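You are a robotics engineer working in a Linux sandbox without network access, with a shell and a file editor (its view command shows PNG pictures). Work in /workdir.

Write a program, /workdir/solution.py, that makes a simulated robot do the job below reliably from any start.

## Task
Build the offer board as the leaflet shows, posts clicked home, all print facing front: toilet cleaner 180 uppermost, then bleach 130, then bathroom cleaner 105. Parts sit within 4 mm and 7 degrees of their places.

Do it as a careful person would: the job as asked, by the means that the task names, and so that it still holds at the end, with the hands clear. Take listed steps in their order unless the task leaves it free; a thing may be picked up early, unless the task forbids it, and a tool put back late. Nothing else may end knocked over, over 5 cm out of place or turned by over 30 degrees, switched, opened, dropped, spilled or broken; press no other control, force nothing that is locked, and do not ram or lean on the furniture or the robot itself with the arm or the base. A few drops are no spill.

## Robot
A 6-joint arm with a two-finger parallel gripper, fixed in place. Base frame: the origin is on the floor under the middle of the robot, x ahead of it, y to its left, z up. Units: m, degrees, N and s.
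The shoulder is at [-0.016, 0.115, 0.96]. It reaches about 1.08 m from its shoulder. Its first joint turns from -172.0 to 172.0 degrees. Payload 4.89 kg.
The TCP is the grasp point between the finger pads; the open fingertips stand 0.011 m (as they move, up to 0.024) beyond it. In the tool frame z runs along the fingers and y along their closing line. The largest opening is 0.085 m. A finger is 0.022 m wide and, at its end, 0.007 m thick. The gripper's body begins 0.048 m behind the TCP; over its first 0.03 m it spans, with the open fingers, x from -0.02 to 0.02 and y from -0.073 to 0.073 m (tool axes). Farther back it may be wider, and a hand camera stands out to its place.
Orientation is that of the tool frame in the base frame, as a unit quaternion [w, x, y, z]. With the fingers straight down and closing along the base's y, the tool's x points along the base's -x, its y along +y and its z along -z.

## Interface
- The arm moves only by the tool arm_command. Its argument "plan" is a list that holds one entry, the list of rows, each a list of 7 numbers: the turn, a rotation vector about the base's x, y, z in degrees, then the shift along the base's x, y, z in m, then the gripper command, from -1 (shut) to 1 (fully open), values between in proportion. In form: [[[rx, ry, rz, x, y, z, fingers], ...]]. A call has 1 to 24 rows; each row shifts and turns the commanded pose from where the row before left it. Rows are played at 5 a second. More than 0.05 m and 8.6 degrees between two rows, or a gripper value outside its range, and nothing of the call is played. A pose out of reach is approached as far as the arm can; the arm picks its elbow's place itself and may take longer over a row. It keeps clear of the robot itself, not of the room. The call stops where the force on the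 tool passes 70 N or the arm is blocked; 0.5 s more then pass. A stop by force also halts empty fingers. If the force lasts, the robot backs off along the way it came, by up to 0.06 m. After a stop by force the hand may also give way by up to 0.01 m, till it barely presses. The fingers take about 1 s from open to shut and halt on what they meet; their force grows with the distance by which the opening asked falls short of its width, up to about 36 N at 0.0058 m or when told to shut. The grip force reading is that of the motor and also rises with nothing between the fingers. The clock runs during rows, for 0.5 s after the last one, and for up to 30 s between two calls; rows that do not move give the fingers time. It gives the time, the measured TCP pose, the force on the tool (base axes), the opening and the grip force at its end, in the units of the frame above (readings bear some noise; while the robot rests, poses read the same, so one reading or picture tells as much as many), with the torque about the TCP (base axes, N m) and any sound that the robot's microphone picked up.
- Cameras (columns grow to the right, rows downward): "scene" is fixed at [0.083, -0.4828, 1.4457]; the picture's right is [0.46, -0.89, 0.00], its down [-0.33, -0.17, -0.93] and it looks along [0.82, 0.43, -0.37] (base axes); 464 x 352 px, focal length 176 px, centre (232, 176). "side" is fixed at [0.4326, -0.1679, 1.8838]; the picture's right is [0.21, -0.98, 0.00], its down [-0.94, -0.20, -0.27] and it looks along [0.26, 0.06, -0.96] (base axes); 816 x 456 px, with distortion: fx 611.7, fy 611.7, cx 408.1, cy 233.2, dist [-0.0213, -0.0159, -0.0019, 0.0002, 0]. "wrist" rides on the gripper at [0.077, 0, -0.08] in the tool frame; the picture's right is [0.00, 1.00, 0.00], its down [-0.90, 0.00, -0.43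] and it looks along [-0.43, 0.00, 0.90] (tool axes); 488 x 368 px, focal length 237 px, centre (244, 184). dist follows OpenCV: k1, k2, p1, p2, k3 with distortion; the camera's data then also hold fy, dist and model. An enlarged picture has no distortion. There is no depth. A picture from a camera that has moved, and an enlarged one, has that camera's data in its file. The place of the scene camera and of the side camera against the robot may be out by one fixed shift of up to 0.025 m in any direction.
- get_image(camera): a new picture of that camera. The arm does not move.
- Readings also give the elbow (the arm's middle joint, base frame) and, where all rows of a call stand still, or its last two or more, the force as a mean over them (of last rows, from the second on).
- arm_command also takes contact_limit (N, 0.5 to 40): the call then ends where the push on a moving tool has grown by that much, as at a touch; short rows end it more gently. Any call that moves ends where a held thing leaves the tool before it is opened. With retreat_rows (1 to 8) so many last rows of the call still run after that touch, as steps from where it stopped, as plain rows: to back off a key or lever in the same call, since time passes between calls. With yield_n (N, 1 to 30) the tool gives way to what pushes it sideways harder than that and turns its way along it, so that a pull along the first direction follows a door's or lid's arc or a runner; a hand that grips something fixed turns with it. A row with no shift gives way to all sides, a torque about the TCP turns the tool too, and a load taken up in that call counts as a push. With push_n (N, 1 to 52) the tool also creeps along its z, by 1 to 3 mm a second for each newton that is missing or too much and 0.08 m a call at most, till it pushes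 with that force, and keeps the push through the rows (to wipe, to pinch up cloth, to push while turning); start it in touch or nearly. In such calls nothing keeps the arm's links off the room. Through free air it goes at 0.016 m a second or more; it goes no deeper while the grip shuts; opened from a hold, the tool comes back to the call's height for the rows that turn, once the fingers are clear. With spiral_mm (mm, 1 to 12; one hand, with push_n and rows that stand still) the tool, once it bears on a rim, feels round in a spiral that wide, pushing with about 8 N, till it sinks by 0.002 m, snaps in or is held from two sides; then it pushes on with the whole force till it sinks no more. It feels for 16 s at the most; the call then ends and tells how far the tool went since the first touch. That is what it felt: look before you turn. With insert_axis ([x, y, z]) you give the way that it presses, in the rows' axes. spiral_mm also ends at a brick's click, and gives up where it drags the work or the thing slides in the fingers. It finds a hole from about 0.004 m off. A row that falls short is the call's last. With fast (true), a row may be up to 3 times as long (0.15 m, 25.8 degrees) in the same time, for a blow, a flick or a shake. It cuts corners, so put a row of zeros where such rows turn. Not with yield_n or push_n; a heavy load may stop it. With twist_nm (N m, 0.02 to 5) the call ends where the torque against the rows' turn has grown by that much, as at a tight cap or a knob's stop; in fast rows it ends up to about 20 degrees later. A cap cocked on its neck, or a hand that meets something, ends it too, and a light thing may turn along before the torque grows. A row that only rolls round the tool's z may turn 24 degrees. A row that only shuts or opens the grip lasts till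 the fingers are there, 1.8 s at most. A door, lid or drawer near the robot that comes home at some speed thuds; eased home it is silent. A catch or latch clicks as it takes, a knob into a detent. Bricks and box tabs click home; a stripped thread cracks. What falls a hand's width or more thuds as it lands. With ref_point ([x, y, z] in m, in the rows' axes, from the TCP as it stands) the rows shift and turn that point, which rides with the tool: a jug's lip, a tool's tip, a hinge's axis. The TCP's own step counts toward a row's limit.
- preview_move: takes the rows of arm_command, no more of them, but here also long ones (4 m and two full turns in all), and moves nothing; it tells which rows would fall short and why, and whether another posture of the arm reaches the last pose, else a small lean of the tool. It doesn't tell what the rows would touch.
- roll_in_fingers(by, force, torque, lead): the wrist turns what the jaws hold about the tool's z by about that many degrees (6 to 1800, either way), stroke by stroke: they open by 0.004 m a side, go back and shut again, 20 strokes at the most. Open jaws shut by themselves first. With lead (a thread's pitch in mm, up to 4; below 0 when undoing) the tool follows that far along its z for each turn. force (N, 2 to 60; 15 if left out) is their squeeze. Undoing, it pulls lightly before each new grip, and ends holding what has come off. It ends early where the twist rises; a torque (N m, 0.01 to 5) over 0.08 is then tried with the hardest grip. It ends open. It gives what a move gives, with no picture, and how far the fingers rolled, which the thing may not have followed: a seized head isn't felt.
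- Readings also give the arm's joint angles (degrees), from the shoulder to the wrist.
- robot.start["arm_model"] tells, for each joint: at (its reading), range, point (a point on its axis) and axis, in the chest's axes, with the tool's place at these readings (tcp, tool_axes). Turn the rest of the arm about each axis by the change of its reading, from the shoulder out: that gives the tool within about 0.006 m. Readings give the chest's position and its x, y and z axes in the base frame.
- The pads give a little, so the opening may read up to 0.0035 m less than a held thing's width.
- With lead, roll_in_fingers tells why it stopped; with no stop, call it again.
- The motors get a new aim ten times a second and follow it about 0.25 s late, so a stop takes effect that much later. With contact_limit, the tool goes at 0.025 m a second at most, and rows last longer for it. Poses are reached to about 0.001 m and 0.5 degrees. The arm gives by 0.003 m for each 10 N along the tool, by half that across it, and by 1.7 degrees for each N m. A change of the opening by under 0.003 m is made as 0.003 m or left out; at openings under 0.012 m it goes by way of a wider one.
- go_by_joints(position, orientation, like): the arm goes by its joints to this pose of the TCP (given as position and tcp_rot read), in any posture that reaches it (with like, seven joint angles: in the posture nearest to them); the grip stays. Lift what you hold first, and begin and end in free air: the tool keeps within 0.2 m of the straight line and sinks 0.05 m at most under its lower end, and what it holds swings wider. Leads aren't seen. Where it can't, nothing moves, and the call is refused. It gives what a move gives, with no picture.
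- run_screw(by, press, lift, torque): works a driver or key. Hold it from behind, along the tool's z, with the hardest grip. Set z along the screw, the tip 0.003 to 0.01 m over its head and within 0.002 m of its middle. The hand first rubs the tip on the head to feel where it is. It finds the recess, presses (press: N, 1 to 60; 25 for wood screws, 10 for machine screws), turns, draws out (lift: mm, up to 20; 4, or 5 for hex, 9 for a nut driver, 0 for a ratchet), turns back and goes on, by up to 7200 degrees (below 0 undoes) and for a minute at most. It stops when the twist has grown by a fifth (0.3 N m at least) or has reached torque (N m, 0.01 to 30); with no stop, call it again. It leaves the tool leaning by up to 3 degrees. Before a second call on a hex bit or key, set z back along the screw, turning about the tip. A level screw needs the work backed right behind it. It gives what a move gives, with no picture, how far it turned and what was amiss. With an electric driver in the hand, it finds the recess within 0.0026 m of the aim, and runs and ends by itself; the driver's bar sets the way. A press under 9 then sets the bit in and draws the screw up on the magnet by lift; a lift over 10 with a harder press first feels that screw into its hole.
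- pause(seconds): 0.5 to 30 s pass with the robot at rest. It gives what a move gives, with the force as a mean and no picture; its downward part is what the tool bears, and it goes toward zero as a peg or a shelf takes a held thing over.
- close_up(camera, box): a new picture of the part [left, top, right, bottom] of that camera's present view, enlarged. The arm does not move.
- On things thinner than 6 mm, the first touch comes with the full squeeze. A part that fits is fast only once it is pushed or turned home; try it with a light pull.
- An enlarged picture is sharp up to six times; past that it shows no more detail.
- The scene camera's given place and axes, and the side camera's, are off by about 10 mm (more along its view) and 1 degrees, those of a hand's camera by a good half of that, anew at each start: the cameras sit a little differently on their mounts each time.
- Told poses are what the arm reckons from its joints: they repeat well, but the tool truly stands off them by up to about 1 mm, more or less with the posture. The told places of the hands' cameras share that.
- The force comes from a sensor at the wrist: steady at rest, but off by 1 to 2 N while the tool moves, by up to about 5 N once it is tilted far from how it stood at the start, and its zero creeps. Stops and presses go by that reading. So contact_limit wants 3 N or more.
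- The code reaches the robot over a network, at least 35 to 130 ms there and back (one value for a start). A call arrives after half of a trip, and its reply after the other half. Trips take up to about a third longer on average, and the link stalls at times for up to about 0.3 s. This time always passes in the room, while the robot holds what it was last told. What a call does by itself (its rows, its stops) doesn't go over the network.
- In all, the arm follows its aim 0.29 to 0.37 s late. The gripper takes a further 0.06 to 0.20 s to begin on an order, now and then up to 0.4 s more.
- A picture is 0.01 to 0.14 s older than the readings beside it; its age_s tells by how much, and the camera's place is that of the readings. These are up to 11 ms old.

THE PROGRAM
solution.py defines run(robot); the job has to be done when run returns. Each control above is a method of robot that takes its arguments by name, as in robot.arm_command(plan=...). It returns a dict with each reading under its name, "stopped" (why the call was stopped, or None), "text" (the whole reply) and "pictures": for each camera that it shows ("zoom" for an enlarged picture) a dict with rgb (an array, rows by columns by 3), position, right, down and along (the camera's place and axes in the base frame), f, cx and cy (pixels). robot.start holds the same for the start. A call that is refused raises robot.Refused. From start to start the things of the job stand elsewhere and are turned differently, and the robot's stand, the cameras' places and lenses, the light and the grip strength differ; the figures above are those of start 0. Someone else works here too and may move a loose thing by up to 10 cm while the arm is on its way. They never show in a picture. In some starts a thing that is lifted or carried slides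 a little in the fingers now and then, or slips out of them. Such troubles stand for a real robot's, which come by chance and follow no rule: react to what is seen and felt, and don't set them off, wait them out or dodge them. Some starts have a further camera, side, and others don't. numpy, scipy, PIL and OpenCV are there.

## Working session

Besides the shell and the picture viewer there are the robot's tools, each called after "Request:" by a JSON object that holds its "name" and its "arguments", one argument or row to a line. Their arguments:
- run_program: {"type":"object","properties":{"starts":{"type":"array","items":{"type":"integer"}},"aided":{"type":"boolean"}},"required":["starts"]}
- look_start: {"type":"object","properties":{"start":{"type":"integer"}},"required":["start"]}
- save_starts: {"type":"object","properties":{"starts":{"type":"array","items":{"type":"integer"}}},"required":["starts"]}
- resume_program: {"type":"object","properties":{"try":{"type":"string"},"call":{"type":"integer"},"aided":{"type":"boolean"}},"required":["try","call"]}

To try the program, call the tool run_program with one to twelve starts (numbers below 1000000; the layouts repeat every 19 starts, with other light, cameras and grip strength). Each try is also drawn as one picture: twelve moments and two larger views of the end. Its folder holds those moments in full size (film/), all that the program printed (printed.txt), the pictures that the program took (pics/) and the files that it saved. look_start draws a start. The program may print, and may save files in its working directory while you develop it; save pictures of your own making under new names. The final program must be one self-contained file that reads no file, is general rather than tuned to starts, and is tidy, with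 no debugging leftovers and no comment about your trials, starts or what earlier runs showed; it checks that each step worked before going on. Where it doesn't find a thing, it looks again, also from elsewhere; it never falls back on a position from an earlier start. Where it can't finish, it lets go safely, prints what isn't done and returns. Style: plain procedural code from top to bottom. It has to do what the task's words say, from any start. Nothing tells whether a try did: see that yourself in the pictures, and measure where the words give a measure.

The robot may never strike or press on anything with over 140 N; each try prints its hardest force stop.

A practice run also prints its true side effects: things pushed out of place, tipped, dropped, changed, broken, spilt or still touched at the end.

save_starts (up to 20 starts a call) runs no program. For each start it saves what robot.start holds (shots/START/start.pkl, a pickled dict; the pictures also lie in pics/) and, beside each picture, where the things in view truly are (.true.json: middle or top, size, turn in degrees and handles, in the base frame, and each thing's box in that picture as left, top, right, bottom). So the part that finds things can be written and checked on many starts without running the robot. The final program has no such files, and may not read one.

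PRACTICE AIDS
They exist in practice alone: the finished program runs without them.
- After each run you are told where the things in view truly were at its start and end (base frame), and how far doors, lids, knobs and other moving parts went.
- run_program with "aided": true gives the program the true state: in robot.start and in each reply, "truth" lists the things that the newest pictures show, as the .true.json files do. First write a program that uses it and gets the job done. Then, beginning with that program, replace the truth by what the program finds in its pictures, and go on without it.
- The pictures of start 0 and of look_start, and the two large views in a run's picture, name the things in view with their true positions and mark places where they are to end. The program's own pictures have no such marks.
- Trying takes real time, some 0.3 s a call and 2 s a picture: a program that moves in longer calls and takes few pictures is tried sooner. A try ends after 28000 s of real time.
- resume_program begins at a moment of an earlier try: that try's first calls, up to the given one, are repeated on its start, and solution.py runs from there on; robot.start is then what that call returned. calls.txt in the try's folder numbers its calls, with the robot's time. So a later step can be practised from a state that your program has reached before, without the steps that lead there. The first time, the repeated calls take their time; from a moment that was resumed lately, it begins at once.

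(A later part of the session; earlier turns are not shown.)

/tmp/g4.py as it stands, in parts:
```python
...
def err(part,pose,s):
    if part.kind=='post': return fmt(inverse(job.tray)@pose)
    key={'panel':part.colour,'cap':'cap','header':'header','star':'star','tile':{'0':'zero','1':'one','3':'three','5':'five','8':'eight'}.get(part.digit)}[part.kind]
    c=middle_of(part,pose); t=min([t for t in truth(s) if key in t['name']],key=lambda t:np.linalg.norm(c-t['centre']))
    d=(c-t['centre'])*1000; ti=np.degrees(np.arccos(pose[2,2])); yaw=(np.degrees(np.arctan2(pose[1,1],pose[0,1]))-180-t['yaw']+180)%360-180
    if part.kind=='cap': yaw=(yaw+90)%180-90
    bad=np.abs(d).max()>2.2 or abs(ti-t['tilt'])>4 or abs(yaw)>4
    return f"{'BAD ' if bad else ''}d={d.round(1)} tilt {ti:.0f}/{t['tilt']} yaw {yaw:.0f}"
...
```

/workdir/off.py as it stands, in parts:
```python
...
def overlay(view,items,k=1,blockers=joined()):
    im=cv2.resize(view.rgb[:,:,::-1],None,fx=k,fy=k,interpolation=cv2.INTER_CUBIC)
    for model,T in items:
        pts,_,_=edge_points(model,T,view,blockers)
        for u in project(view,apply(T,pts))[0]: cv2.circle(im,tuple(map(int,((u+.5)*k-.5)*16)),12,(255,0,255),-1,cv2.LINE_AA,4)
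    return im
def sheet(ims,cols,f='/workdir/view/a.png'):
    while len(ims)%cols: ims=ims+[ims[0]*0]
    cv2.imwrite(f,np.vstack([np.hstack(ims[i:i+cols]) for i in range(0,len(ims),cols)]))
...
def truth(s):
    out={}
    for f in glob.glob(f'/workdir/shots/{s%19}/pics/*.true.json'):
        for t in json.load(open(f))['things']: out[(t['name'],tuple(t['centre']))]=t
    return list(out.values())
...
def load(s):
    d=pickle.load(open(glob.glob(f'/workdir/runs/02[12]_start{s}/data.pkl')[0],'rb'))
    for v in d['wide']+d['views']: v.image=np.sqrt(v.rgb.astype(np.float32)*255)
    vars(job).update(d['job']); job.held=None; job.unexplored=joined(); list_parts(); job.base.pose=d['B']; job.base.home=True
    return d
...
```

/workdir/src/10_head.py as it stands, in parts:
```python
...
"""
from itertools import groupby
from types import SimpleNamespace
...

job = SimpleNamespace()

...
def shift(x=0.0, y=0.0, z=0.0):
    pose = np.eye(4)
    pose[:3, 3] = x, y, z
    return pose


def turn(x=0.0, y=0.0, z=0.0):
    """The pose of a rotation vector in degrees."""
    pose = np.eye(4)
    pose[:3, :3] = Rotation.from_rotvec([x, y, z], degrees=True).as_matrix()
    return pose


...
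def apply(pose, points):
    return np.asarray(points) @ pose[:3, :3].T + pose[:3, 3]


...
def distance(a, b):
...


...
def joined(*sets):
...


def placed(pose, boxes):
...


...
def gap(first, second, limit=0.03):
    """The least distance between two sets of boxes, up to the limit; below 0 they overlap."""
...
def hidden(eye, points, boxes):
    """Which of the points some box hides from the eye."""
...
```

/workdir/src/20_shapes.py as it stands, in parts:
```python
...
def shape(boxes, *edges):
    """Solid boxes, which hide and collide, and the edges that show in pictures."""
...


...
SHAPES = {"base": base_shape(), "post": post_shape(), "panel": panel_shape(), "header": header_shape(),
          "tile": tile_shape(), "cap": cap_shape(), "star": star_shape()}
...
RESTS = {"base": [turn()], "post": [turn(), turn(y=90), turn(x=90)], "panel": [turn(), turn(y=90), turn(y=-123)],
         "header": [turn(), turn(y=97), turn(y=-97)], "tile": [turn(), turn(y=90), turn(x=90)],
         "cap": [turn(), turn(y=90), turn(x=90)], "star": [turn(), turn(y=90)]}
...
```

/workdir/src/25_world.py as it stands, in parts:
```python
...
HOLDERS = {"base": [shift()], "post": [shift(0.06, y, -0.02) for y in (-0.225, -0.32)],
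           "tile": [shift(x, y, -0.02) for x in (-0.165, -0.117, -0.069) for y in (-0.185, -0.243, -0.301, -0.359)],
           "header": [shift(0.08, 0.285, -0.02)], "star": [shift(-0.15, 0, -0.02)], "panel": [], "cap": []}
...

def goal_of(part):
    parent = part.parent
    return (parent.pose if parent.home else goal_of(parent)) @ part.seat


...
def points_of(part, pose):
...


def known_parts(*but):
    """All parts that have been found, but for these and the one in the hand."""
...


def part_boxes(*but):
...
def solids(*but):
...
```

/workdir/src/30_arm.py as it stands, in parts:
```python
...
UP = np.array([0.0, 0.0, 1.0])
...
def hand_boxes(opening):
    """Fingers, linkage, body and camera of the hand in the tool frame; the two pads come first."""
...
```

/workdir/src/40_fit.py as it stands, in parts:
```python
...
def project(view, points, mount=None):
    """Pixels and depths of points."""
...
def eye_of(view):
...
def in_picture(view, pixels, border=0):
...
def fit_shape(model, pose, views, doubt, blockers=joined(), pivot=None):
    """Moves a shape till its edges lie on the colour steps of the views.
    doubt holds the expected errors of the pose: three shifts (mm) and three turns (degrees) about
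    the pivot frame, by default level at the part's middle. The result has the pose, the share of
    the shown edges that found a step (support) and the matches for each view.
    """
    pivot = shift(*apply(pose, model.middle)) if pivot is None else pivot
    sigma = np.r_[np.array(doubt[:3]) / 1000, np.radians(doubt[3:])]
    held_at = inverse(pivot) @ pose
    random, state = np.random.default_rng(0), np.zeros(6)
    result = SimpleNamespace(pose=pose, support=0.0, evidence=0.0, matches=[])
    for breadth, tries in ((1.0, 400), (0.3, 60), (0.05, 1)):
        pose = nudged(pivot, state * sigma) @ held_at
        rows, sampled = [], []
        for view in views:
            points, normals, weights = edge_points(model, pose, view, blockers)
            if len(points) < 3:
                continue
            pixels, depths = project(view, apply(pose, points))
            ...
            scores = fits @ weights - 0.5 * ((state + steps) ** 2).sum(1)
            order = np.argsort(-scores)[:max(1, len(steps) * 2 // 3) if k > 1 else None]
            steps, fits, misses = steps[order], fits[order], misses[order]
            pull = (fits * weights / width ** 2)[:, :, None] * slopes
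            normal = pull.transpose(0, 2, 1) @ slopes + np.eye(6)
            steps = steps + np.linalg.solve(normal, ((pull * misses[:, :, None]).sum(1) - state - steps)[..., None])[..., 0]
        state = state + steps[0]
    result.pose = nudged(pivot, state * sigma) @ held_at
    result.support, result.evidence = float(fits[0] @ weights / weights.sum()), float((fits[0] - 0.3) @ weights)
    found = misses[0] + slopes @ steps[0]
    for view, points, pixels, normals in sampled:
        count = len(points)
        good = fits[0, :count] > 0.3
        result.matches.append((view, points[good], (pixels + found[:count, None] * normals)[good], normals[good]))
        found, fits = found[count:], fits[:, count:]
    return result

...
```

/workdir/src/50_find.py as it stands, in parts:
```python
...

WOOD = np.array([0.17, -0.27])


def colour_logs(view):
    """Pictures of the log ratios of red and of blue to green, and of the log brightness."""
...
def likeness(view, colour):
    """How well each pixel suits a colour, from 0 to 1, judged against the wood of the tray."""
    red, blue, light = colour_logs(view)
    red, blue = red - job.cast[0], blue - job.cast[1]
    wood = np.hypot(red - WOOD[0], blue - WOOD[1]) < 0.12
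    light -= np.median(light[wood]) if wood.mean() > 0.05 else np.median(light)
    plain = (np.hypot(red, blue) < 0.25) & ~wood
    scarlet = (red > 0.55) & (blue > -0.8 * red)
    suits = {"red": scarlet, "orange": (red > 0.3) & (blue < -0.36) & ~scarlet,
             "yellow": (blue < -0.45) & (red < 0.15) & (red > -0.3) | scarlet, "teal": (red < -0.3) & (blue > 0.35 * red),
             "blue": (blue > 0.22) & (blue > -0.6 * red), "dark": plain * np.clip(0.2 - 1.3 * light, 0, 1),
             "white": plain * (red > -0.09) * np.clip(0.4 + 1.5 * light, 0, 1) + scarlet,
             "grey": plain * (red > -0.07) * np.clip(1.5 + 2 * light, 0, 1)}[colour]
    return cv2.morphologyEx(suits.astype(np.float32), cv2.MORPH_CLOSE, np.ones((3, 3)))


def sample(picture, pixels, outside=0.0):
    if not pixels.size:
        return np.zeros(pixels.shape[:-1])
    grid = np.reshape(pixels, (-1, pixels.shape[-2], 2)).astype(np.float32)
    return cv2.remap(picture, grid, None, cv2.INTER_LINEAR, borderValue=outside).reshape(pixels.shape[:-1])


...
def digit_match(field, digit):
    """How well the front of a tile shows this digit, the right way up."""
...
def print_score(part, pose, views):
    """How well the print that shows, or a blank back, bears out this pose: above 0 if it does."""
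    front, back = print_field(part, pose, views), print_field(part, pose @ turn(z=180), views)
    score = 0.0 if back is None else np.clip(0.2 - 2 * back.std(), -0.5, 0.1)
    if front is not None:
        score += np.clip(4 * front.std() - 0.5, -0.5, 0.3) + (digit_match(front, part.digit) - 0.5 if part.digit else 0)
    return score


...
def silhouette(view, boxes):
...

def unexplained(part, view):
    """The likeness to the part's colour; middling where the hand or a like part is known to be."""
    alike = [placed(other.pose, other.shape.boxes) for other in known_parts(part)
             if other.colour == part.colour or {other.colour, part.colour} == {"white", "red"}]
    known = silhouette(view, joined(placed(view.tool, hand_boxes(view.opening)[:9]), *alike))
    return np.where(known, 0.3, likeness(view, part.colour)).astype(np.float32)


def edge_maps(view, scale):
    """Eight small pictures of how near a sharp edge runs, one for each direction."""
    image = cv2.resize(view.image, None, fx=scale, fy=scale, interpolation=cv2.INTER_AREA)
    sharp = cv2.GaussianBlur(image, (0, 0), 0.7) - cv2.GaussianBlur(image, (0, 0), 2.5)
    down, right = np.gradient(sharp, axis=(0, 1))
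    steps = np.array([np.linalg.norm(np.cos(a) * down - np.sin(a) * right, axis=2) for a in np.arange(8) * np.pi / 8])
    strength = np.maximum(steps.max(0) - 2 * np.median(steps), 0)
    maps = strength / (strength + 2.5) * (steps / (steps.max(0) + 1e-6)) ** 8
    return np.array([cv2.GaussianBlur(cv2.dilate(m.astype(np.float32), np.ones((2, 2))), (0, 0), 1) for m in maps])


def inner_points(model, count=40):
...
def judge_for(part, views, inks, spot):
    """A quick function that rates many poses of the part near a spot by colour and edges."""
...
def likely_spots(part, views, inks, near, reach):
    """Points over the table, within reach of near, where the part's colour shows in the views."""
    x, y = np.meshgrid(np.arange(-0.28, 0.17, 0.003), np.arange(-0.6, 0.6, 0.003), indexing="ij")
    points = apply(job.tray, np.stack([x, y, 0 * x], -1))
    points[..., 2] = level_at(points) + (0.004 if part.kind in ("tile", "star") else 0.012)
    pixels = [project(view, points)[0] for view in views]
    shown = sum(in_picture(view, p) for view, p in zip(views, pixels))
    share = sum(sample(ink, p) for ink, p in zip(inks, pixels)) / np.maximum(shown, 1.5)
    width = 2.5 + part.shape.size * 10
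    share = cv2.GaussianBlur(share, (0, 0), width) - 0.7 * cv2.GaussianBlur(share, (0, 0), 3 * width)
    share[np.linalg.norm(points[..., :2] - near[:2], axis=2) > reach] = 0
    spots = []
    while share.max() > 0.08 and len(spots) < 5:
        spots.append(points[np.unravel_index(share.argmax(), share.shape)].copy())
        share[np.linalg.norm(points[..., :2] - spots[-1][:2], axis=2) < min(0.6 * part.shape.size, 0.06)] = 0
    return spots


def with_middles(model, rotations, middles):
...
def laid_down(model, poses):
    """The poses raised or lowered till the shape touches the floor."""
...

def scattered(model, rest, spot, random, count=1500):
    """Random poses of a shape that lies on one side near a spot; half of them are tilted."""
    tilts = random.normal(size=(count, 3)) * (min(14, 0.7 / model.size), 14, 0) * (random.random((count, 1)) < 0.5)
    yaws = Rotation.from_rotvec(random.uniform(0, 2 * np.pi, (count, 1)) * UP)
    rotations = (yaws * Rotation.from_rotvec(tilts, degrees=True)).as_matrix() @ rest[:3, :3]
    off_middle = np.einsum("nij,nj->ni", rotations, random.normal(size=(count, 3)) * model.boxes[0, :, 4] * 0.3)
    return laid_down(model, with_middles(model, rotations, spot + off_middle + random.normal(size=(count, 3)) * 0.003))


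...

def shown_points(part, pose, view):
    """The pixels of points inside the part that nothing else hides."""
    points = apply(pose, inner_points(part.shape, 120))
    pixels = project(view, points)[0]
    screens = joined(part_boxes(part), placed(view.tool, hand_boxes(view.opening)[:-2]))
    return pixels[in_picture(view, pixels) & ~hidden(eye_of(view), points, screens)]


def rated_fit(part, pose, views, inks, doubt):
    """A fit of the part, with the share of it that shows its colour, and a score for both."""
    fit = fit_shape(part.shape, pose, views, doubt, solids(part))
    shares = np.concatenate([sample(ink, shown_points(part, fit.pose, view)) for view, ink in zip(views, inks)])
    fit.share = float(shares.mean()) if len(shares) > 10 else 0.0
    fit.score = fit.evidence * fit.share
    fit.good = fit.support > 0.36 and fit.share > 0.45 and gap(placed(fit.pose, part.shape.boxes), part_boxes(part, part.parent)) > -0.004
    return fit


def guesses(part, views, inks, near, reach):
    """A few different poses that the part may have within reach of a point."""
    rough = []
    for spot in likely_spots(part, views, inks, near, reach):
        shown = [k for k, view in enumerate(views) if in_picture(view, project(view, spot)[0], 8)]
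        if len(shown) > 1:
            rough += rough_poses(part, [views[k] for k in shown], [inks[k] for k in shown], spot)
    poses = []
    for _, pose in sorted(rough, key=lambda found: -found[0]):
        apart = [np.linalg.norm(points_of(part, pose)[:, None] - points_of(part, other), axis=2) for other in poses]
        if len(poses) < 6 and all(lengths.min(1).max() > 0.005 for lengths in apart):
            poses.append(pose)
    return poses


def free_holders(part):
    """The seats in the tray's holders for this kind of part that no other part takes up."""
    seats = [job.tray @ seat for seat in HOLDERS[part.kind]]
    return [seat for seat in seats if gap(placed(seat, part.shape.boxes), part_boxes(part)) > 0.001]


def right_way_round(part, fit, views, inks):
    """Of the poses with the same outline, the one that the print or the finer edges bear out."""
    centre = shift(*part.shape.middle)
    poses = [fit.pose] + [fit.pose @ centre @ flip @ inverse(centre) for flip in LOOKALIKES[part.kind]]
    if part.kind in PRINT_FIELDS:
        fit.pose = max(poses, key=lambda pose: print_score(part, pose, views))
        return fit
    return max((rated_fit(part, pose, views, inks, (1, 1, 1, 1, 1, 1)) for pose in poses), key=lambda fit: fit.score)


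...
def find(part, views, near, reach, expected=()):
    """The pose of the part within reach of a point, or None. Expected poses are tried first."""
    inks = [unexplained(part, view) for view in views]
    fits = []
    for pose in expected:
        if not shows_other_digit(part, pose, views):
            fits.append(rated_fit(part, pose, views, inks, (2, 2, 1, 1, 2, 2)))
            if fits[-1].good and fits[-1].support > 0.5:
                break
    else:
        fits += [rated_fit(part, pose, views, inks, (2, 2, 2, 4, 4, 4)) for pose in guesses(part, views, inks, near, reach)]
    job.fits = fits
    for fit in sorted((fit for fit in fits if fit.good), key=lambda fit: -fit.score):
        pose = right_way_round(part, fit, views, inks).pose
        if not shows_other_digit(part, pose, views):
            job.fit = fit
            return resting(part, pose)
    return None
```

```bash
cd /workdir && python3 - <<'E'
s=open('src/50_find.py').read()
a=s.index('    plain = (np.hypot'); b=s.index('def sample')
s=s[:a]+'''    plain = (np.hypot(red, blue) < 0.27) & (blue > -0.2)
    scarlet = (red > 0.55) & (blue > -0.8 * red)
    suits = {"red": scarlet, "orange": (red > 0.3) & (blue < -0.36) & ~scarlet,
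             "yellow": (blue < -0.45) & (np.abs(red + 0.07) < 0.23), "teal": (red < -0.3) & (np.abs(blue - 0.04) < 0.18),
             "blue": (blue > 0.25) & (red < 0), "dark": plain * np.clip(0.2 - 1.3 * light, 0, 1),
             "white": plain * (red > -0.06) * np.clip(1.2 + 1.5 * light, 0, 1) + scarlet,
             "grey": np.maximum(plain * (red > -0.06) * np.clip(1.5 + 2 * light, 0, 1), 0.4 * wood)}[colour]
    lettered = colour not in ("dark", "grey")
    return cv2.morphologyEx(suits.astype(np.float32), cv2.MORPH_CLOSE, np.ones((6, 6) if lettered else (3, 3)))


'''+s[b:]
s=s.replace("np.ones((6, 6) if","np.ones((5, 5) if")
s=s.replace("fit.support > 0.36 and fit.share > 0.45 and","fit.support > 0.45 and fit.share > 0.35 and")
open('src/50_find.py','w').write(s)
E
sed -i 's/np.arccos(pose\[2,2\])/np.arccos(np.clip(pose[2,2],-1,1))/' /tmp/g4.py
(python3 /tmp/g4.py 41 42 45 47 49 50 > /tmp/o1 & python3 /tmp/g4.py 51 53 54 39 44 56 > /tmp/o2; wait); cat /tmp/o1 /tmp/o2 | grep "BAD\|post\|cap"; cat /tmp/o1 /tmp/o2 | grep -v BAD | awk '{for(i=1;i<=NF;i++) if($i=="su") print $2,$(i+1),$(i+3)}' | sort | awk '{if(!($1 in a)){a[$1]=$2;b[$1]=$3}; if($3<b[$1])b[$1]=$3} END{for(k in a)print k,a[k],b[k]}'
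```

```text
41 post grey [  60.17 -225.38  -19.53] [-0.08  0.03  1.24] su 0.67 sh 0.48 [19] 0.7
41 post grey [  59.48 -319.93  -18.47] [-0.17 -0.12 -1.74] su 0.61 sh 0.56 [15] 0.3
41 cap dark d=[ 0.4 -0.5  0.3] tilt 16/20 yaw -0 su 0.75 sh 0.96 [17, 11, 11, 20, 14, 2] 2.3
41 cap dark BAD d=[ 0.3 -0.1 -0. ] tilt 180/0 yaw -1 su 0.76 sh 0.64 [14, 8, 7, 9, 25, 1] 2.4
42 post grey [  60.2  -224.69  -19.44] [0.17 0.08 0.95] su 0.64 sh 0.58 [21] 0.4
42 post grey [  58.94 -319.47  -18.72] [ 0.13  0.28 -1.27] su 0.57 sh 0.64 [15] 0.3
42 header yellow BAD d=[0.6 0.9 0.2] tilt 1/0 yaw 180 su 0.52 sh 0.82 [21] 0.2
42 cap dark BAD d=[ 0.5  0.6 -0.1] tilt 35/29 yaw 0 su 0.61 sh 0.98 [21, 21, 12, 17, 21, 12] 2.9
42 cap dark BAD d=[ 1.2 -0.7  5.8] tilt 135/0 yaw 2 su 0.50 sh 0.90 [15, 2, 7, 0, 14, 6] 2.0
45 post grey [  59.74 -224.98  -19.27] [0.07 0.14 1.21] su 0.64 sh 0.54 [19] 0.6
45 post grey [  59.35 -319.74  -18.7 ] [-0.   -0.08 -1.72] su 0.65 sh 0.60 [18] 0.3
45 cap dark d=[ 0.4  0.4 -0.3] tilt 90/90 yaw -1 su 0.72 sh 0.96 [27, 14, 15, 23, 15, 9] 2.9
45 cap dark d=[-0.2  0.1 -0.3] tilt 0/0 yaw 1 su 0.72 sh 0.92 [15, 23, 15, 2, 2, 3] 2.3
47 post grey [  59.79 -225.26  -19.15] [-0.03  0.03  1.67] su 0.63 sh 0.53 [19] 0.6
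47 post grey [  58.6  -319.26  -19.26] [ 0.3   0.33 -1.56] su 0.65 sh 0.61 [19] 0.4
47 header yellow BAD d=[1.2 0.4 0.6] tilt 5/0 yaw 180 su 0.49 sh 0.83 [18, 17, 17, 2, 18, 18, 19] 4.1
47 cap dark BAD d=[ 0.4 -2.3 -2.9] tilt 83/0 yaw -0 su 0.58 sh 0.69 [13, 13, 11, 7, 12, 9] 2.6
47 cap dark BAD d=[0.7 0.1 0.7] tilt 175/0 yaw -2 su 0.70 sh 0.65 [13, 11, 9, 11, 23, 3] 1.8
49 post grey [  60.27 -225.41  -19.22] [-0.07 -0.02  1.96] su 0.61 sh 0.48 [17] 0.6
49 post grey [  58.66 -319.22  -18.99] [ 0.28  0.13 -1.99] su 0.62 sh 0.54 [16] 0.3
49 panel teal BAD d=[-1.8  0.   4.8] tilt 82/90 yaw 0 su 0.68 sh 0.97 [-2, -2, 37, 37, 31, 29] 2.0
49 header yellow BAD d=[0.3 0.3 0.3] tilt 1/0 yaw 180 su 0.52 sh 0.71 [18] 0.2
49 cap dark BAD d=[ 3.4 -1.8  0.1] tilt 91/0 yaw 1 su 0.50 sh 0.73 [10, 7, 12, 10, 11, 6] 2.2
49 cap dark d=[ 0.3 -0.  -0.2] tilt 0/0 yaw 0 su 0.71 sh 0.73 [11, 7, 19, 9, 7, 2] 1.6
50 post grey [  59.67 -224.95  -19.53] [0.05 0.06 1.43] su 0.63 sh 0.60 [21] 0.7
50 post grey [  59.54 -320.19  -19.56] [-0.1  -0.28 -1.78] su 0.62 sh 0.66 [18] 0.4
50 tile 1 BAD d=[183.7 765.5  -4.5] tilt 60/0 yaw -126 su 0.53 sh 0.91 [4, 4, 5, 3, 3, 3, 3] 3.0
50 header yellow BAD d=[ 0.3  0.2 -0.4] tilt 1/0 yaw 180 su 0.50 sh 0.75 [17] 0.2
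50 cap dark BAD d=[-0.1 -1.1 -0.6] tilt 149/29 yaw -2 su 0.64 sh 0.95 [35, 23, 27, 17, 8, 2] 2.6
50 cap dark BAD d=[-0.3  0.1  1. ] tilt 175/0 yaw -2 su 0.57 sh 0.73 [23, 17, 8, 11, 9, 3] 1.6
51 post grey [  60.43 -225.07  -18.96] [0.18 0.11 0.24] su 0.55 sh 0.53 [13] 0.5
51 post grey [  59.5  -319.95  -19.1 ] [ 0.15  0.19 -1.65] su 0.57 sh 0.62 [15] 0.4
51 figure 0 for the bleach BAD none [(0.39, 0.71), (0.42, 0.65), (0.31, 0.78), (0.29, 0.8), (0.32, 0.72), (0.26, 0.8), (0.31, 0.81), (0.28, 0.75)]
51 figure 0 for the toilet cleaner BAD none [(0.39, 0.71), (0.42, 0.65), (0.31, 0.78), (0.29, 0.8), (0.32, 0.72), (0.26, 0.8), (0.31, 0.81), (0.28, 0.75)]
51 header BAD none [(0.43, 0.81), (0.41, 0.87), (0.41, 0.88), (0.31, 0.74), (0.41, 0.86), (0.43, 0.83), (0.31, 0.8)]
51 cap dark d=[ 1.2  0.4 -0.2] tilt 0/0 yaw 1 su 0.74 sh 0.95 [22, 4, 15, 16, 11, 6] 3.1
51 cap dark BAD d=[ 1.  -0.6 -0.8] tilt 25/29 yaw -0 su 0.60 sh 0.96 [4, 11, 6, 16, 4, 7] 3.1
53 post grey [  60.4  -225.48  -19.67] [-0.12 -0.07  2.  ] su 0.65 sh 0.53 [19] 0.4
53 post grey [  60.46 -320.94  -19.1 ] [-0.33 -0.36 -1.36] su 0.58 sh 0.64 [16] 0.4
53 toilet cleaner panel BAD none []
53 header BAD none [(0.17, 0.18), (0.27, 0.94), (0.26, 0.88), (0.34, 0.87), (0.24, 0.91), (0.23, 0.83), (0.32, 0.83)]
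53 cap dark d=[ 0.2  0.2 -0.4] tilt 0/0 yaw 0 su 0.76 sh 0.91 [17, 25, 11, 23, 4, 3] 2.5
53 cap dark d=[ 0.2  0.4 -0.4] tilt 0/0 yaw -1 su 0.79 sh 0.80 [11, 2, 23, 3, 3, 2] 2.3
54 post grey [  59.94 -225.23  -19.86] [0.01 0.08 1.46] su 0.69 sh 0.53 [22] 0.7
54 post grey [  60.32 -320.76  -19.06] [-0.24 -0.33 -1.82] su 0.63 sh 0.62 [17] 0.5
54 bleach panel BAD none [(0.38, 0.83), (0.38, 0.83), (0.33, 0.79), (0.38, 0.81), (0.45, 0.82), (0.25, 0.66)]
54 cap dark d=[ 0.4  1.  -0.1] tilt 0/0 yaw -1 su 0.62 sh 0.67 [23, 13, 11, 3, 12, 11] 2.2
54 cap dark BAD d=[ 3.8  1.9 -1.1] tilt 117/29 yaw 1 su 0.61 sh 0.93 [13, 3, 2, 2, 2, 1] 1.5
39 post grey [  59.72 -224.58  -19.4 ] [0.26 0.13 0.98] su 0.63 sh 0.54 [19] 0.4
39 post grey [  59.03 -319.98  -18.88] [-0.08 -0.04 -1.57] su 0.62 sh 0.59 [17] 0.3
39 header yellow BAD d=[0.7 0.7 0. ] tilt 1/0 yaw 180 su 0.55 sh 0.82 [24] 0.2
39 cap dark d=[0.4 0.2 0.1] tilt 0/0 yaw 1 su 0.79 sh 0.92 [21, 13, 10, 7, 26, 11] 2.7
39 cap dark BAD d=[ 0.7 -0.   0.7] tilt 172/0 yaw 5 su 0.61 sh 0.70 [21, 13, 10, 7, 11, 7] 2.2
44 post grey [  60.17 -224.93  -19.7 ] [0.28 0.15 0.91] su 0.64 sh 0.58 [20] 0.5
44 post grey [  59.44 -320.06  -18.39] [ 0.06  0.13 -1.65] su 0.66 sh 0.65 [20] 0.3
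44 header yellow BAD d=[ 1.8 -0.5 -0.6] tilt 0/0 yaw 180 su 0.54 sh 0.81 [23] 0.2
44 cap dark BAD d=[-0.9 -3.5 -3.6] tilt 86/0 yaw 0 su 0.52 sh 0.72 [9, 8, 11, 10, 8, 4] 2.2
44 cap dark BAD d=[ 0.4 -1.4 -2.2] tilt 75/0 yaw 0 su 0.49 sh 0.69 [8, 10, 6, 8, 4, 4] 1.9
56 post grey [  60.51 -225.49  -19.34] [-0.08 -0.05  0.38] su 0.67 sh 0.55 [22] 0.7
56 post grey [  59.77 -319.7   -18.33] [ 0.14  0.02 -1.18] su 0.62 sh 0.61 [19] 0.3
56 header yellow BAD d=[ 0.3  0.7 -0.8] tilt 1/0 yaw 180 su 0.48 sh 0.78 [16, 0, 16, 15, 12, 7, 3] 3.6
56 cap dark d=[-0.1  0.2 -0.8] tilt 0/0 yaw 0 su 0.67 sh 0.89 [6, 5, 8, 5, 8, 14] 1.8
56 cap dark BAD d=[-2.2  2.8 -1.8] tilt 86/0 yaw 1 su 0.56 sh 0.60 [5, 8, 5, 8, 14, 9] 2.5
star 0.46 0.82
cap 0.62 0.67
panel 0.45 0.74
tile 0.46 0.59
post 0.55 0.48
header 0.47 0.76
```

```bash
cd /workdir && cat > /tmp/g7.py <<'E'
exec(open('/workdir/off.py').read())
def pose_of(t,kind): return shift(*t['centre'])@turn(z=t['yaw']+90)@turn(y=t['tilt'])@shift(*-SHAPES[kind].middle)
def crop(v,items,c,r,size=300):
    im=overlay(v,items,4); u=project(v,np.array(c))[0]*4; R=r*v.f/project(v,np.array(c))[1]*4
    M=np.array([[size/2/R,0,size/2-u[0]*size/2/R],[0,size/2/R,size/2-u[1]*size/2/R]]); im=cv2.warpAffine(im,M,(size,size),flags=cv2.INTER_AREA)
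    return np.clip((im/255.)**0.7*255,0,255).astype(np.uint8)
ims=[]
d=load(51); P=job.tray@HOLDERS['tile'][9]
ims+=[crop(d['wide'][k],[(SHAPES['tile'],P)],P[:3,3],0.05) for k in (4,5,6)]
d=load(44); t=[t for t in truth(44) if 'cap' in t['name']][0]
ims+=[crop(d['views'][k],[],t['centre'],0.03) for k in (2,6)]
d=load(54); t=[t for t in truth(54) if 'blue' in t['name']][0]
ims+=[crop(d['wide'][k],[(SHAPES['panel'],pose_of(t,'panel'))],t['centre'],0.14) for k in (0,1,3)]
d=load(53); t=[t for t in truth(53) if 'header' in t['name']][0]; P=shift(*t['centre'])@turn(z=-1)@turn(y=97)@turn(z=0)@shift(*-SHAPES['header'].middle)
P=shift(*t['centre'])@turn(z=179)@turn(y=97)@shift(*-SHAPES['header'].middle)
ims+=[crop(d['wide'][k],[(SHAPES['header'],P)],t['centre'],0.13) for k in (0,3)]
sheet(ims,5)
E
python3 /tmp/g7.py
```

```text
(no output)
```

View /workdir/view/a.png

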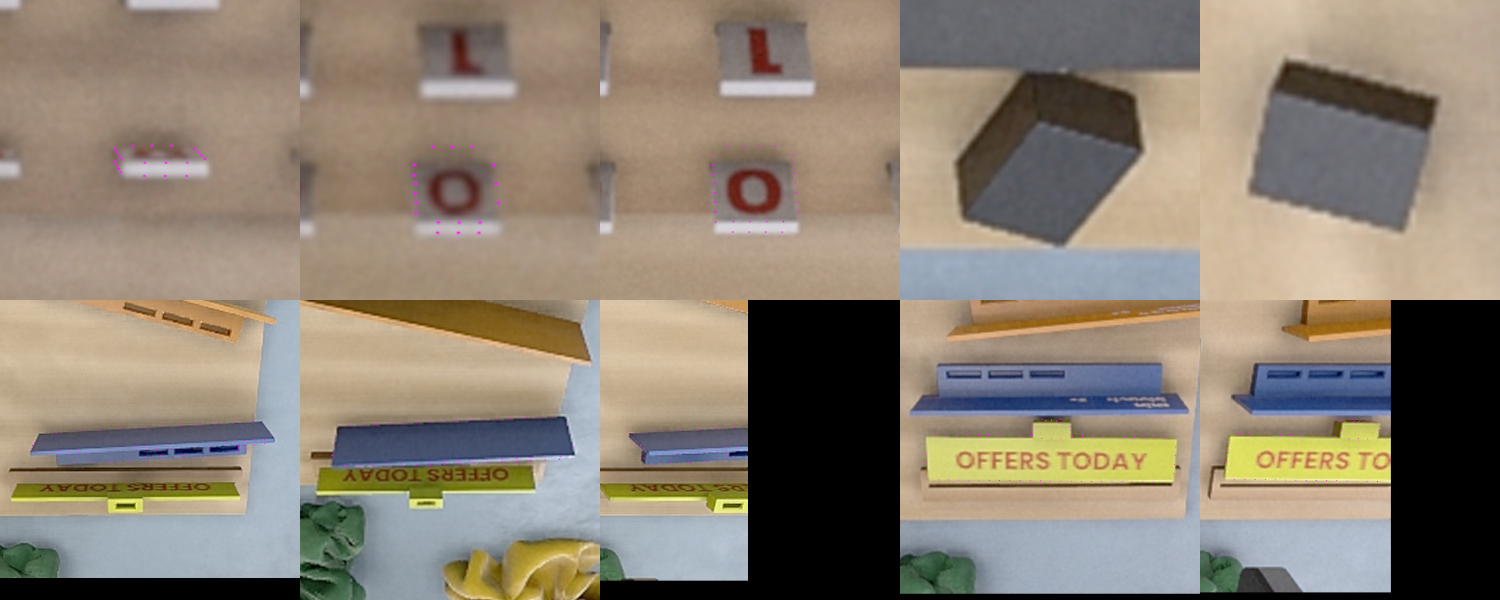

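```bash
cd /workdir && python3 - <<'E'
s=open('src/50_find.py').read()
a=s.index('def shown_points'); b=s.index('def guesses')
s=s[:a]+'''def colour_contrast(part, pose, views, inks):
    """How much better the part's colour suits the pixels inside its outline than those round it."""
    points, inside, around = apply(pose, inner_points(part.shape, 120)), [], []
    for view, ink in zip(views, inks):
        pixels = project(view, points)[0]
        screens = joined(solids(part), placed(view.tool, hand_boxes(view.opening)[:-2]))
        shown = in_picture(view, pixels) & ~hidden(eye_of(view), points, screens)
        if shown.sum() > 10:
            covered = silhouette(view, placed(pose, part.shape.boxes))
            width = 1 + 2 * int(np.clip(0.005 * view.f / distance(view.tool @ job.mount, pose), 3, 12))
            rim = (cv2.dilate(covered.astype(np.uint8), np.ones((width, width))) > 0) & ~covered
            inside += list(sample(ink, pixels[shown]))
            around += [ink[rim].mean() if rim.any() else 0.0] * shown.sum()
    return float(np.mean(inside) - np.mean(around)) if inside else 0.0


def rated_fit(part, pose, views, inks, doubt, pivot=None):
    """A fit of the part, with a score for its edges and its colour, and whether both bear it out."""
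    fit = fit_shape(part.shape, pose, views, doubt, solids(part), pivot)
    fit.contrast = colour_contrast(part, fit.pose, views, inks)
    fit.score = fit.weight * (fit.support - 0.2) * (1.0 if part.colour == "grey" else max(fit.contrast, 0.01))
    support, contrast = PROOF.get(part.colour, (0.27, 0.45))
    apart = gap(placed(fit.pose, part.shape.boxes), part_boxes(part, *ancestors(part))) > -0.006
    fit.good = fit.support > support and fit.contrast > contrast and apart
    return fit


'''+s[b:]
s=s.replace('''WOOD = np.array([0.17, -0.27])
''','''WOOD = np.array([0.17, -0.27])
# The least edge support and colour contrast that prove a part whose colour is not a strong one.
PROOF = {"dark": (0.42, 0.3), "white": (0.35, 0.3), "grey": (0.48, -0.3)}
''')
s=s.replace('''    return max((rated_fit(part, pose, views, inks, (1, 1, 1, 1, 1, 1)) for pose in poses), key=lambda fit: fit.score)''',
'''    fits = [rated_fit(part, pose, views, inks, (1, 1, 1, 1, 1, 1)) for pose in poses]
    return max(fits, key=lambda fit: fit.score * (1 + 0.1 * fit.pose[2, 2]))''')
s=s.replace('''    score = 0.0 if back is None else np.clip(0.2 - 2 * back.std(), -0.5, 0.1)
    if front is not None:
        score += np.clip(4 * front.std() - 0.5, -0.5, 0.3) + (digit_match(front, part.digit) - 0.5 if part.digit else 0)
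    return score''','''    score = 0.0 if back is None else np.clip(0.2 - 4 * back.std(), -0.5, 0.1)
    if front is not None:
        score += np.clip(8 * front.std() - 0.4, -0.5, 0.3) + (digit_match(front, part.digit) - 0.5 if part.digit else 0)
    return score''')
s=s.replace("fits[-1].support > 0.5:","fits[-1].support > 0.38:")
open('src/50_find.py','w').write(s)
s=open('src/40_fit.py').read()
s=s.replace("support=0.0, evidence=0.0, matches=[])","support=0.0, weight=0.0, evidence=0.0, matches=[])")
s=s.replace("    result.support, result.evidence = float(fits[0] @ weights / weights.sum()), float((fits[0] - 0.3) @ weights)","    result.support, result.weight = float(fits[0] @ weights / weights.sum()), float(weights.sum())\n    result.evidence = (result.support - 0.3) * result.weight")
open('src/40_fit.py','w').write(s)
s=open('src/25_world.py').read()
s=s.replace('''def goal_of(part):''','''def ancestors(part):
    return [part.parent, *ancestors(part.parent)] if part.parent else []


def goal_of(part):''')
open('src/25_world.py','w').write(s)
E
sed -i 's/f\.share/f.contrast/g' /tmp/g4.py
(python3 /tmp/g4.py 41 42 45 47 49 50 > /tmp/o1 & python3 /tmp/g4.py 51 53 54 39 44 56 > /tmp/o2; wait); cat /tmp/o1 /tmp/o2 | grep "BAD"; cat /tmp/o1 /tmp/o2 | grep -v BAD | awk '{for(i=1;i<=NF;i++) if($i=="su") print $2,$(i+1),$(i+3)}' | sort | awk '{if(!($1 in a)){a[$1]=$2;b[$1]=$3}; if($3<b[$1])b[$1]=$3} END{for(k in a)print k,a[k],b[k]}'
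```

```text
41 cap dark BAD d=[-3.   1.9 -1.5] tilt 86/0 yaw 0 su 0.57 sh 0.49 [14, 9, 10, 15, 17, 2] 2.9
42 cap dark BAD d=[ 0.5  0.6 -0.1] tilt 35/29 yaw 0 su 0.61 sh 0.69 [20, 19, 13, 15, 19, 12] 2.8
42 cap dark BAD d=[ 1.3 -0.8  5.8] tilt 45/0 yaw 2 su 0.50 sh 0.77 [19, 2, 12, 1, 18, 11] 2.4
47 cap dark BAD d=[ 0.4 -2.3 -2.9] tilt 83/0 yaw -0 su 0.58 sh 0.68 [17, 16, 14, 11, 17, 12] 2.6
47 cap dark BAD d=[0.6 0.1 0.8] tilt 4/0 yaw -2 su 0.70 sh 0.50 [16, 14, 12, 14, 21, 3] 1.8
49 cap dark BAD d=[-0.6  0.7  4.5] tilt 152/0 yaw -4 su 0.44 sh 0.77 [14, 11, 16, 15, 18, 12] 2.4
49 cap dark BAD d=[ 3.4 -1.8  0.1] tilt 91/0 yaw 1 su 0.50 sh 0.64 [14, 11, 16, 15, 12, 16] 1.7
50 cap dark BAD d=[-0.1 -1.1 -0.6] tilt 149/29 yaw -2 su 0.64 sh 0.81 [38, 24, 29, 20, 12, 8] 3.0
50 cap dark BAD d=[-0.3  0.1  1. ] tilt 175/0 yaw -2 su 0.57 sh 0.56 [24, 20, 12, 13, 12, 3] 2.4
51 cap dark BAD d=[ 1.  -0.6 -0.8] tilt 25/29 yaw -0 su 0.60 sh 0.59 [5, 9, 6, 13, 4, 7] 3.3
53 toilet cleaner panel BAD none []
53 header yellow BAD d=[19.4 -1.4  7.4] tilt 53/97 yaw 3 su 0.32 sh 0.51 [0, 3, 2, 3, 3, 1, 6] 4.2
54 panel blue BAD d=[3.3 0.8 1.6] tilt 8/0 yaw -1 su 0.45 sh 0.82 [12, 13, 7, 12, 20, 4] 3.1
54 cap dark BAD d=[ 3.8  1.9 -1.1] tilt 117/29 yaw 1 su 0.61 sh 0.48 [9, 3, 3, 2, 3, 2] 1.9
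39 cap dark BAD d=[0.8 0.  0.6] tilt 7/0 yaw 5 su 0.61 sh 0.50 [20, 16, 13, 12, 14, 11] 2.6
44 cap dark BAD d=[-0.9 -3.5 -3.6] tilt 86/0 yaw 0 su 0.52 sh 0.65 [14, 11, 15, 13, 12, 3] 2.1
44 cap dark BAD d=[-1.6 -3.4  2.5] tilt 95/0 yaw -2 su 0.45 sh 0.57 [11, 13, 5, 12, 3, 3] 1.9
56 cap dark BAD d=[ 2.8  1.6 -1.1] tilt 69/0 yaw -35 su 0.43 sh 0.80 [5, 10, 13, 9, 14, 11] 2.2
star 0.45 0.87
cap 0.62 0.32
panel 0.45 0.74
tile 0.39 0.74
post 0.55 0.04
header 0.43 0.82
```

```bash
cd /workdir && python3 - <<'E'
s=open('src/50_find.py').read()
a=s.index('def scattered'); b=s.index('def colour_contrast')
s=s[:a]+'''def scattered(model, rest, spot, flat, random, count=1200):
    """Random poses of a shape that lies on one side near a spot, flat or tilted."""
    tilts = random.normal(size=(count, 3)) * (0 if flat else (min(14, 0.7 / model.size), 14, 0))
    yaws = Rotation.from_rotvec(random.uniform(0, 2 * np.pi, (count, 1)) * UP)
    rotations = (yaws * Rotation.from_rotvec(tilts, degrees=True)).as_matrix() @ rest[:3, :3]
    off_middle = np.einsum("nij,nj->ni", rotations, random.normal(size=(count, 3)) * model.boxes[0, :, 4] * 0.3)
    return laid_down(model, with_middles(model, rotations, spot + off_middle + random.normal(size=(count, 3)) * 0.004))


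def climb(model, poses, judge, flat, random):
    """Improves the best of the poses by random steps; flat ones only slide and spin on the floor."""
    stride = 0.003 + model.size / 50
    swivel = np.minimum(stride / np.maximum(model.boxes[0, [1, 2, 0], 4], model.boxes[0, [2, 0, 1], 4]), 0.25)
    poses = poses[np.argsort(-judge(poses))[:14]]
    for breadth in np.geomspace(1, 0.15, 7 if flat else 11):
        steps = random.normal(size=(len(poses) * 24, 6)) * (random.random((len(poses) * 24, 6)) < 0.6) * breadth
        steps[::24] = 0
        parents = np.repeat(poses, 24, 0)
        turns = steps[:, 5:] * swivel.min() * parents[:, 2, :3] if flat else steps[:, 3:] * swivel
        tried = with_middles(model, parents[:, :3, :3] @ Rotation.from_rotvec(turns).as_matrix(),
                             parents[:, :3] @ np.r_[model.middle, 1] + stride * steps[:, :3])
        tried = laid_down(model, tried) if flat else tried
        ratings = judge(tried).reshape(len(poses), 24)
        order = np.argsort(-ratings.max(1))[:max(4, len(poses) * 5 // 6)]
        poses = tried[order * 24 + ratings.argmax(1)[order]]
    return list(zip(ratings.max(1)[order], poses))


'''+s[b:]
a=s.index('def guesses'); b=s.index('def free_holders')
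s=s[:a]+'''def guesses(part, views, inks, near, reach):
    """A few different poses that the part may have within reach of a point, flat ones and tilted ones."""
    model, random, rated = part.shape, np.random.default_rng(0), {True: [], False: []}
    for spot in likely_spots(part, views, inks, near, reach):
        shown = [k for k, view in enumerate(views) if in_picture(view, project(view, spot)[0], 4)]
        if len(shown) > 1:
            judge = judge_for(part, [views[k] for k in shown], [inks[k] for k in shown], spot)
            for rest, flat in product(RESTS[part.kind], rated):
                rated[flat] += climb(model, scattered(model, rest, spot, flat, random), judge, flat, random)
    poses = []
    for flat, limit in ((True, 4), (False, 8)):
        for _, pose in sorted(rated[flat], key=lambda found: -found[0]):
            apart = [np.linalg.norm(points_of(part, pose)[:, None] - points_of(part, other), axis=2) for other in poses]
            if len(poses) < limit and all(lengths.min(1).max() > 0.004 for lengths in apart):
                poses.append(pose)
    return poses


'''+s[b:]
a=s.index('def unexplained'); b=s.index('def edge_maps')
s=s[:a]+'''def unexplained(part, view):
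    """The likeness to the part's colour; middling where the hand or another part may hide it."""
    alike = [placed(other.pose, other.shape.boxes) for other in known_parts(part)
             if other.colour == part.colour or {other.colour, part.colour} == {"white", "red"}]
    ink = np.maximum(likeness(view, part.colour), 0.3 * silhouette(view, part_boxes(part, *ancestors(part))))
    ink[silhouette(view, joined(placed(view.tool, hand_boxes(view.opening)[:9]), *alike))] = 0.3
    return ink.astype(np.float32)


'''+s[b:]
s=s.replace("share = sum(sample(ink, p) for","share = sum(sample(ink * (ink > 0.35), p) for")
s=s.replace("np.random.default_rng(0), {True: [], False: []}","job.random, {True: [], False: []}")
open('src/50_find.py','w').write(s)
s=open('src/10_head.py').read()
s=s.replace("from itertools import groupby","from itertools import groupby, product")
s=s.replace("job = SimpleNamespace()","job = SimpleNamespace(random=np.random.default_rng(0))")
open('src/10_head.py','w').write(s)
E
(python3 /tmp/g4.py 41 42 45 47 49 50 > /tmp/o1 & python3 /tmp/g4.py 51 53 54 39 44 56 > /tmp/o2; wait); cat /tmp/o1 /tmp/o2 | grep "BAD"
```

```text
42 cap dark BAD d=[0.6 0.4 1.3] tilt 172/0 yaw -1 su 0.64 sh 0.65 [13, 18, 25, 13, 29, 19, 18, 12] 3.7
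42 cap dark BAD d=[ 0.7  0.7 -0.3] tilt 35/29 yaw 1 su 0.62 sh 0.68 [11, 3, 5, 9, 19, 20, 11, 17] 3.5
47 cap dark BAD d=[0.6 0.4 1.6] tilt 9/0 yaw -1 su 0.59 sh 0.50 [12, 21, 8, 6, 24, 14, 15, 15] 4.4
49 cap dark BAD d=[0.6 0.6 0.9] tilt 176/0 yaw 1 su 0.57 sh 0.59 [16, 20, 23, 15, 27, 21, 10, 13] 4.0
50 cap dark BAD d=[-0.3 -1.1 -0.5] tilt 149/29 yaw -2 su 0.64 sh 0.81 [12, 20, 12, 14, 38, 28, 29, 22] 4.9
50 cap dark BAD d=[-0.3  0.1  0.9] tilt 174/0 yaw -3 su 0.57 sh 0.56 [13, 20, 9, 1, 24, 11, 13, 14] 4.8
51 cap dark BAD d=[3.2 0.7 4.7] tilt 112/29 yaw -4 su 0.44 sh 0.43 [4, 7, 3, 4, 8, 5, 9, 8] 4.4
53 header yellow BAD d=[-3.4  1.  12.7] tilt 78/97 yaw 1 su 0.33 sh 0.70 [0, 5, 5, 3, 1, 5, 5, 0, 11] 5.2
54 cap dark BAD d=[ 4.   2.  -0.9] tilt 118/29 yaw 0 su 0.60 sh 0.48 [6, 6, 3, 1, 9, 2, 3, 2] 2.8
56 cap dark BAD d=[0.4 0.  0.2] tilt 6/0 yaw 0 su 0.61 sh 0.63 [11, 23, 4, 19, 28, 5, 14, 6] 2.6
```

```bash
cd /workdir && ls runs/022_start49 runs/022_start49/film | head -40; ls runs/022_start49/pics | head -5; ls runs/022_start49/pics | wc -l; head -c 600 runs/022_start49/calls.txt; grep -h "truth" runs/0{09,10,11}*/printed.txt | head -3 | cut -c1-400; du -sh runs; df -h . | tail -1
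```

```text
runs/022_start49:
calls.txt
data.pkl
film
film.png
pics
printed.txt
solution.py

runs/022_start49/film:
00_0s.png
01_11s.png
02_11s.png
03_18s.png
04_25s.png
05_25s.png
06_36s.png
07_36s.png
08_46s.png
09_53s.png
10_53s.png
11_57s.png
000_scene.json
000_scene.png
000_side.json
000_side.png
000_wrist.json
44
1 3.8 s arm_command
2 3.9 s close_up
3 10.6 s arm_command
4 10.8 s close_up
5 10.9 s close_up
6 13.9 s arm_command
7 14.0 s close_up
8 14.1 s close_up
9 17.9 s arm_command
10 18.1 s close_up
11 18.2 s close_up
12 21.2 s arm_command
13 21.4 s close_up
14 21.5 s close_up
15 25.3 s arm_command
16 25.4 s close_up
17 25.5 s close_up
18 28.6 s arm_command
19 28.7 s close_up
20 28.8 s close_up
21 28.9 s close_up
22 36.2 s arm_command
23 36.4 s close_up
24 39.8 s arm_command
25 39.9 s close_up
26 45.6 s arm_command
27 49.8 s arm_command
28 49.9 s close_up
29 53.3 s arm_command
30 53.4 s close_up
31 56695M	runs
/dev/vda        252G  2.4G   79G   3% /
```

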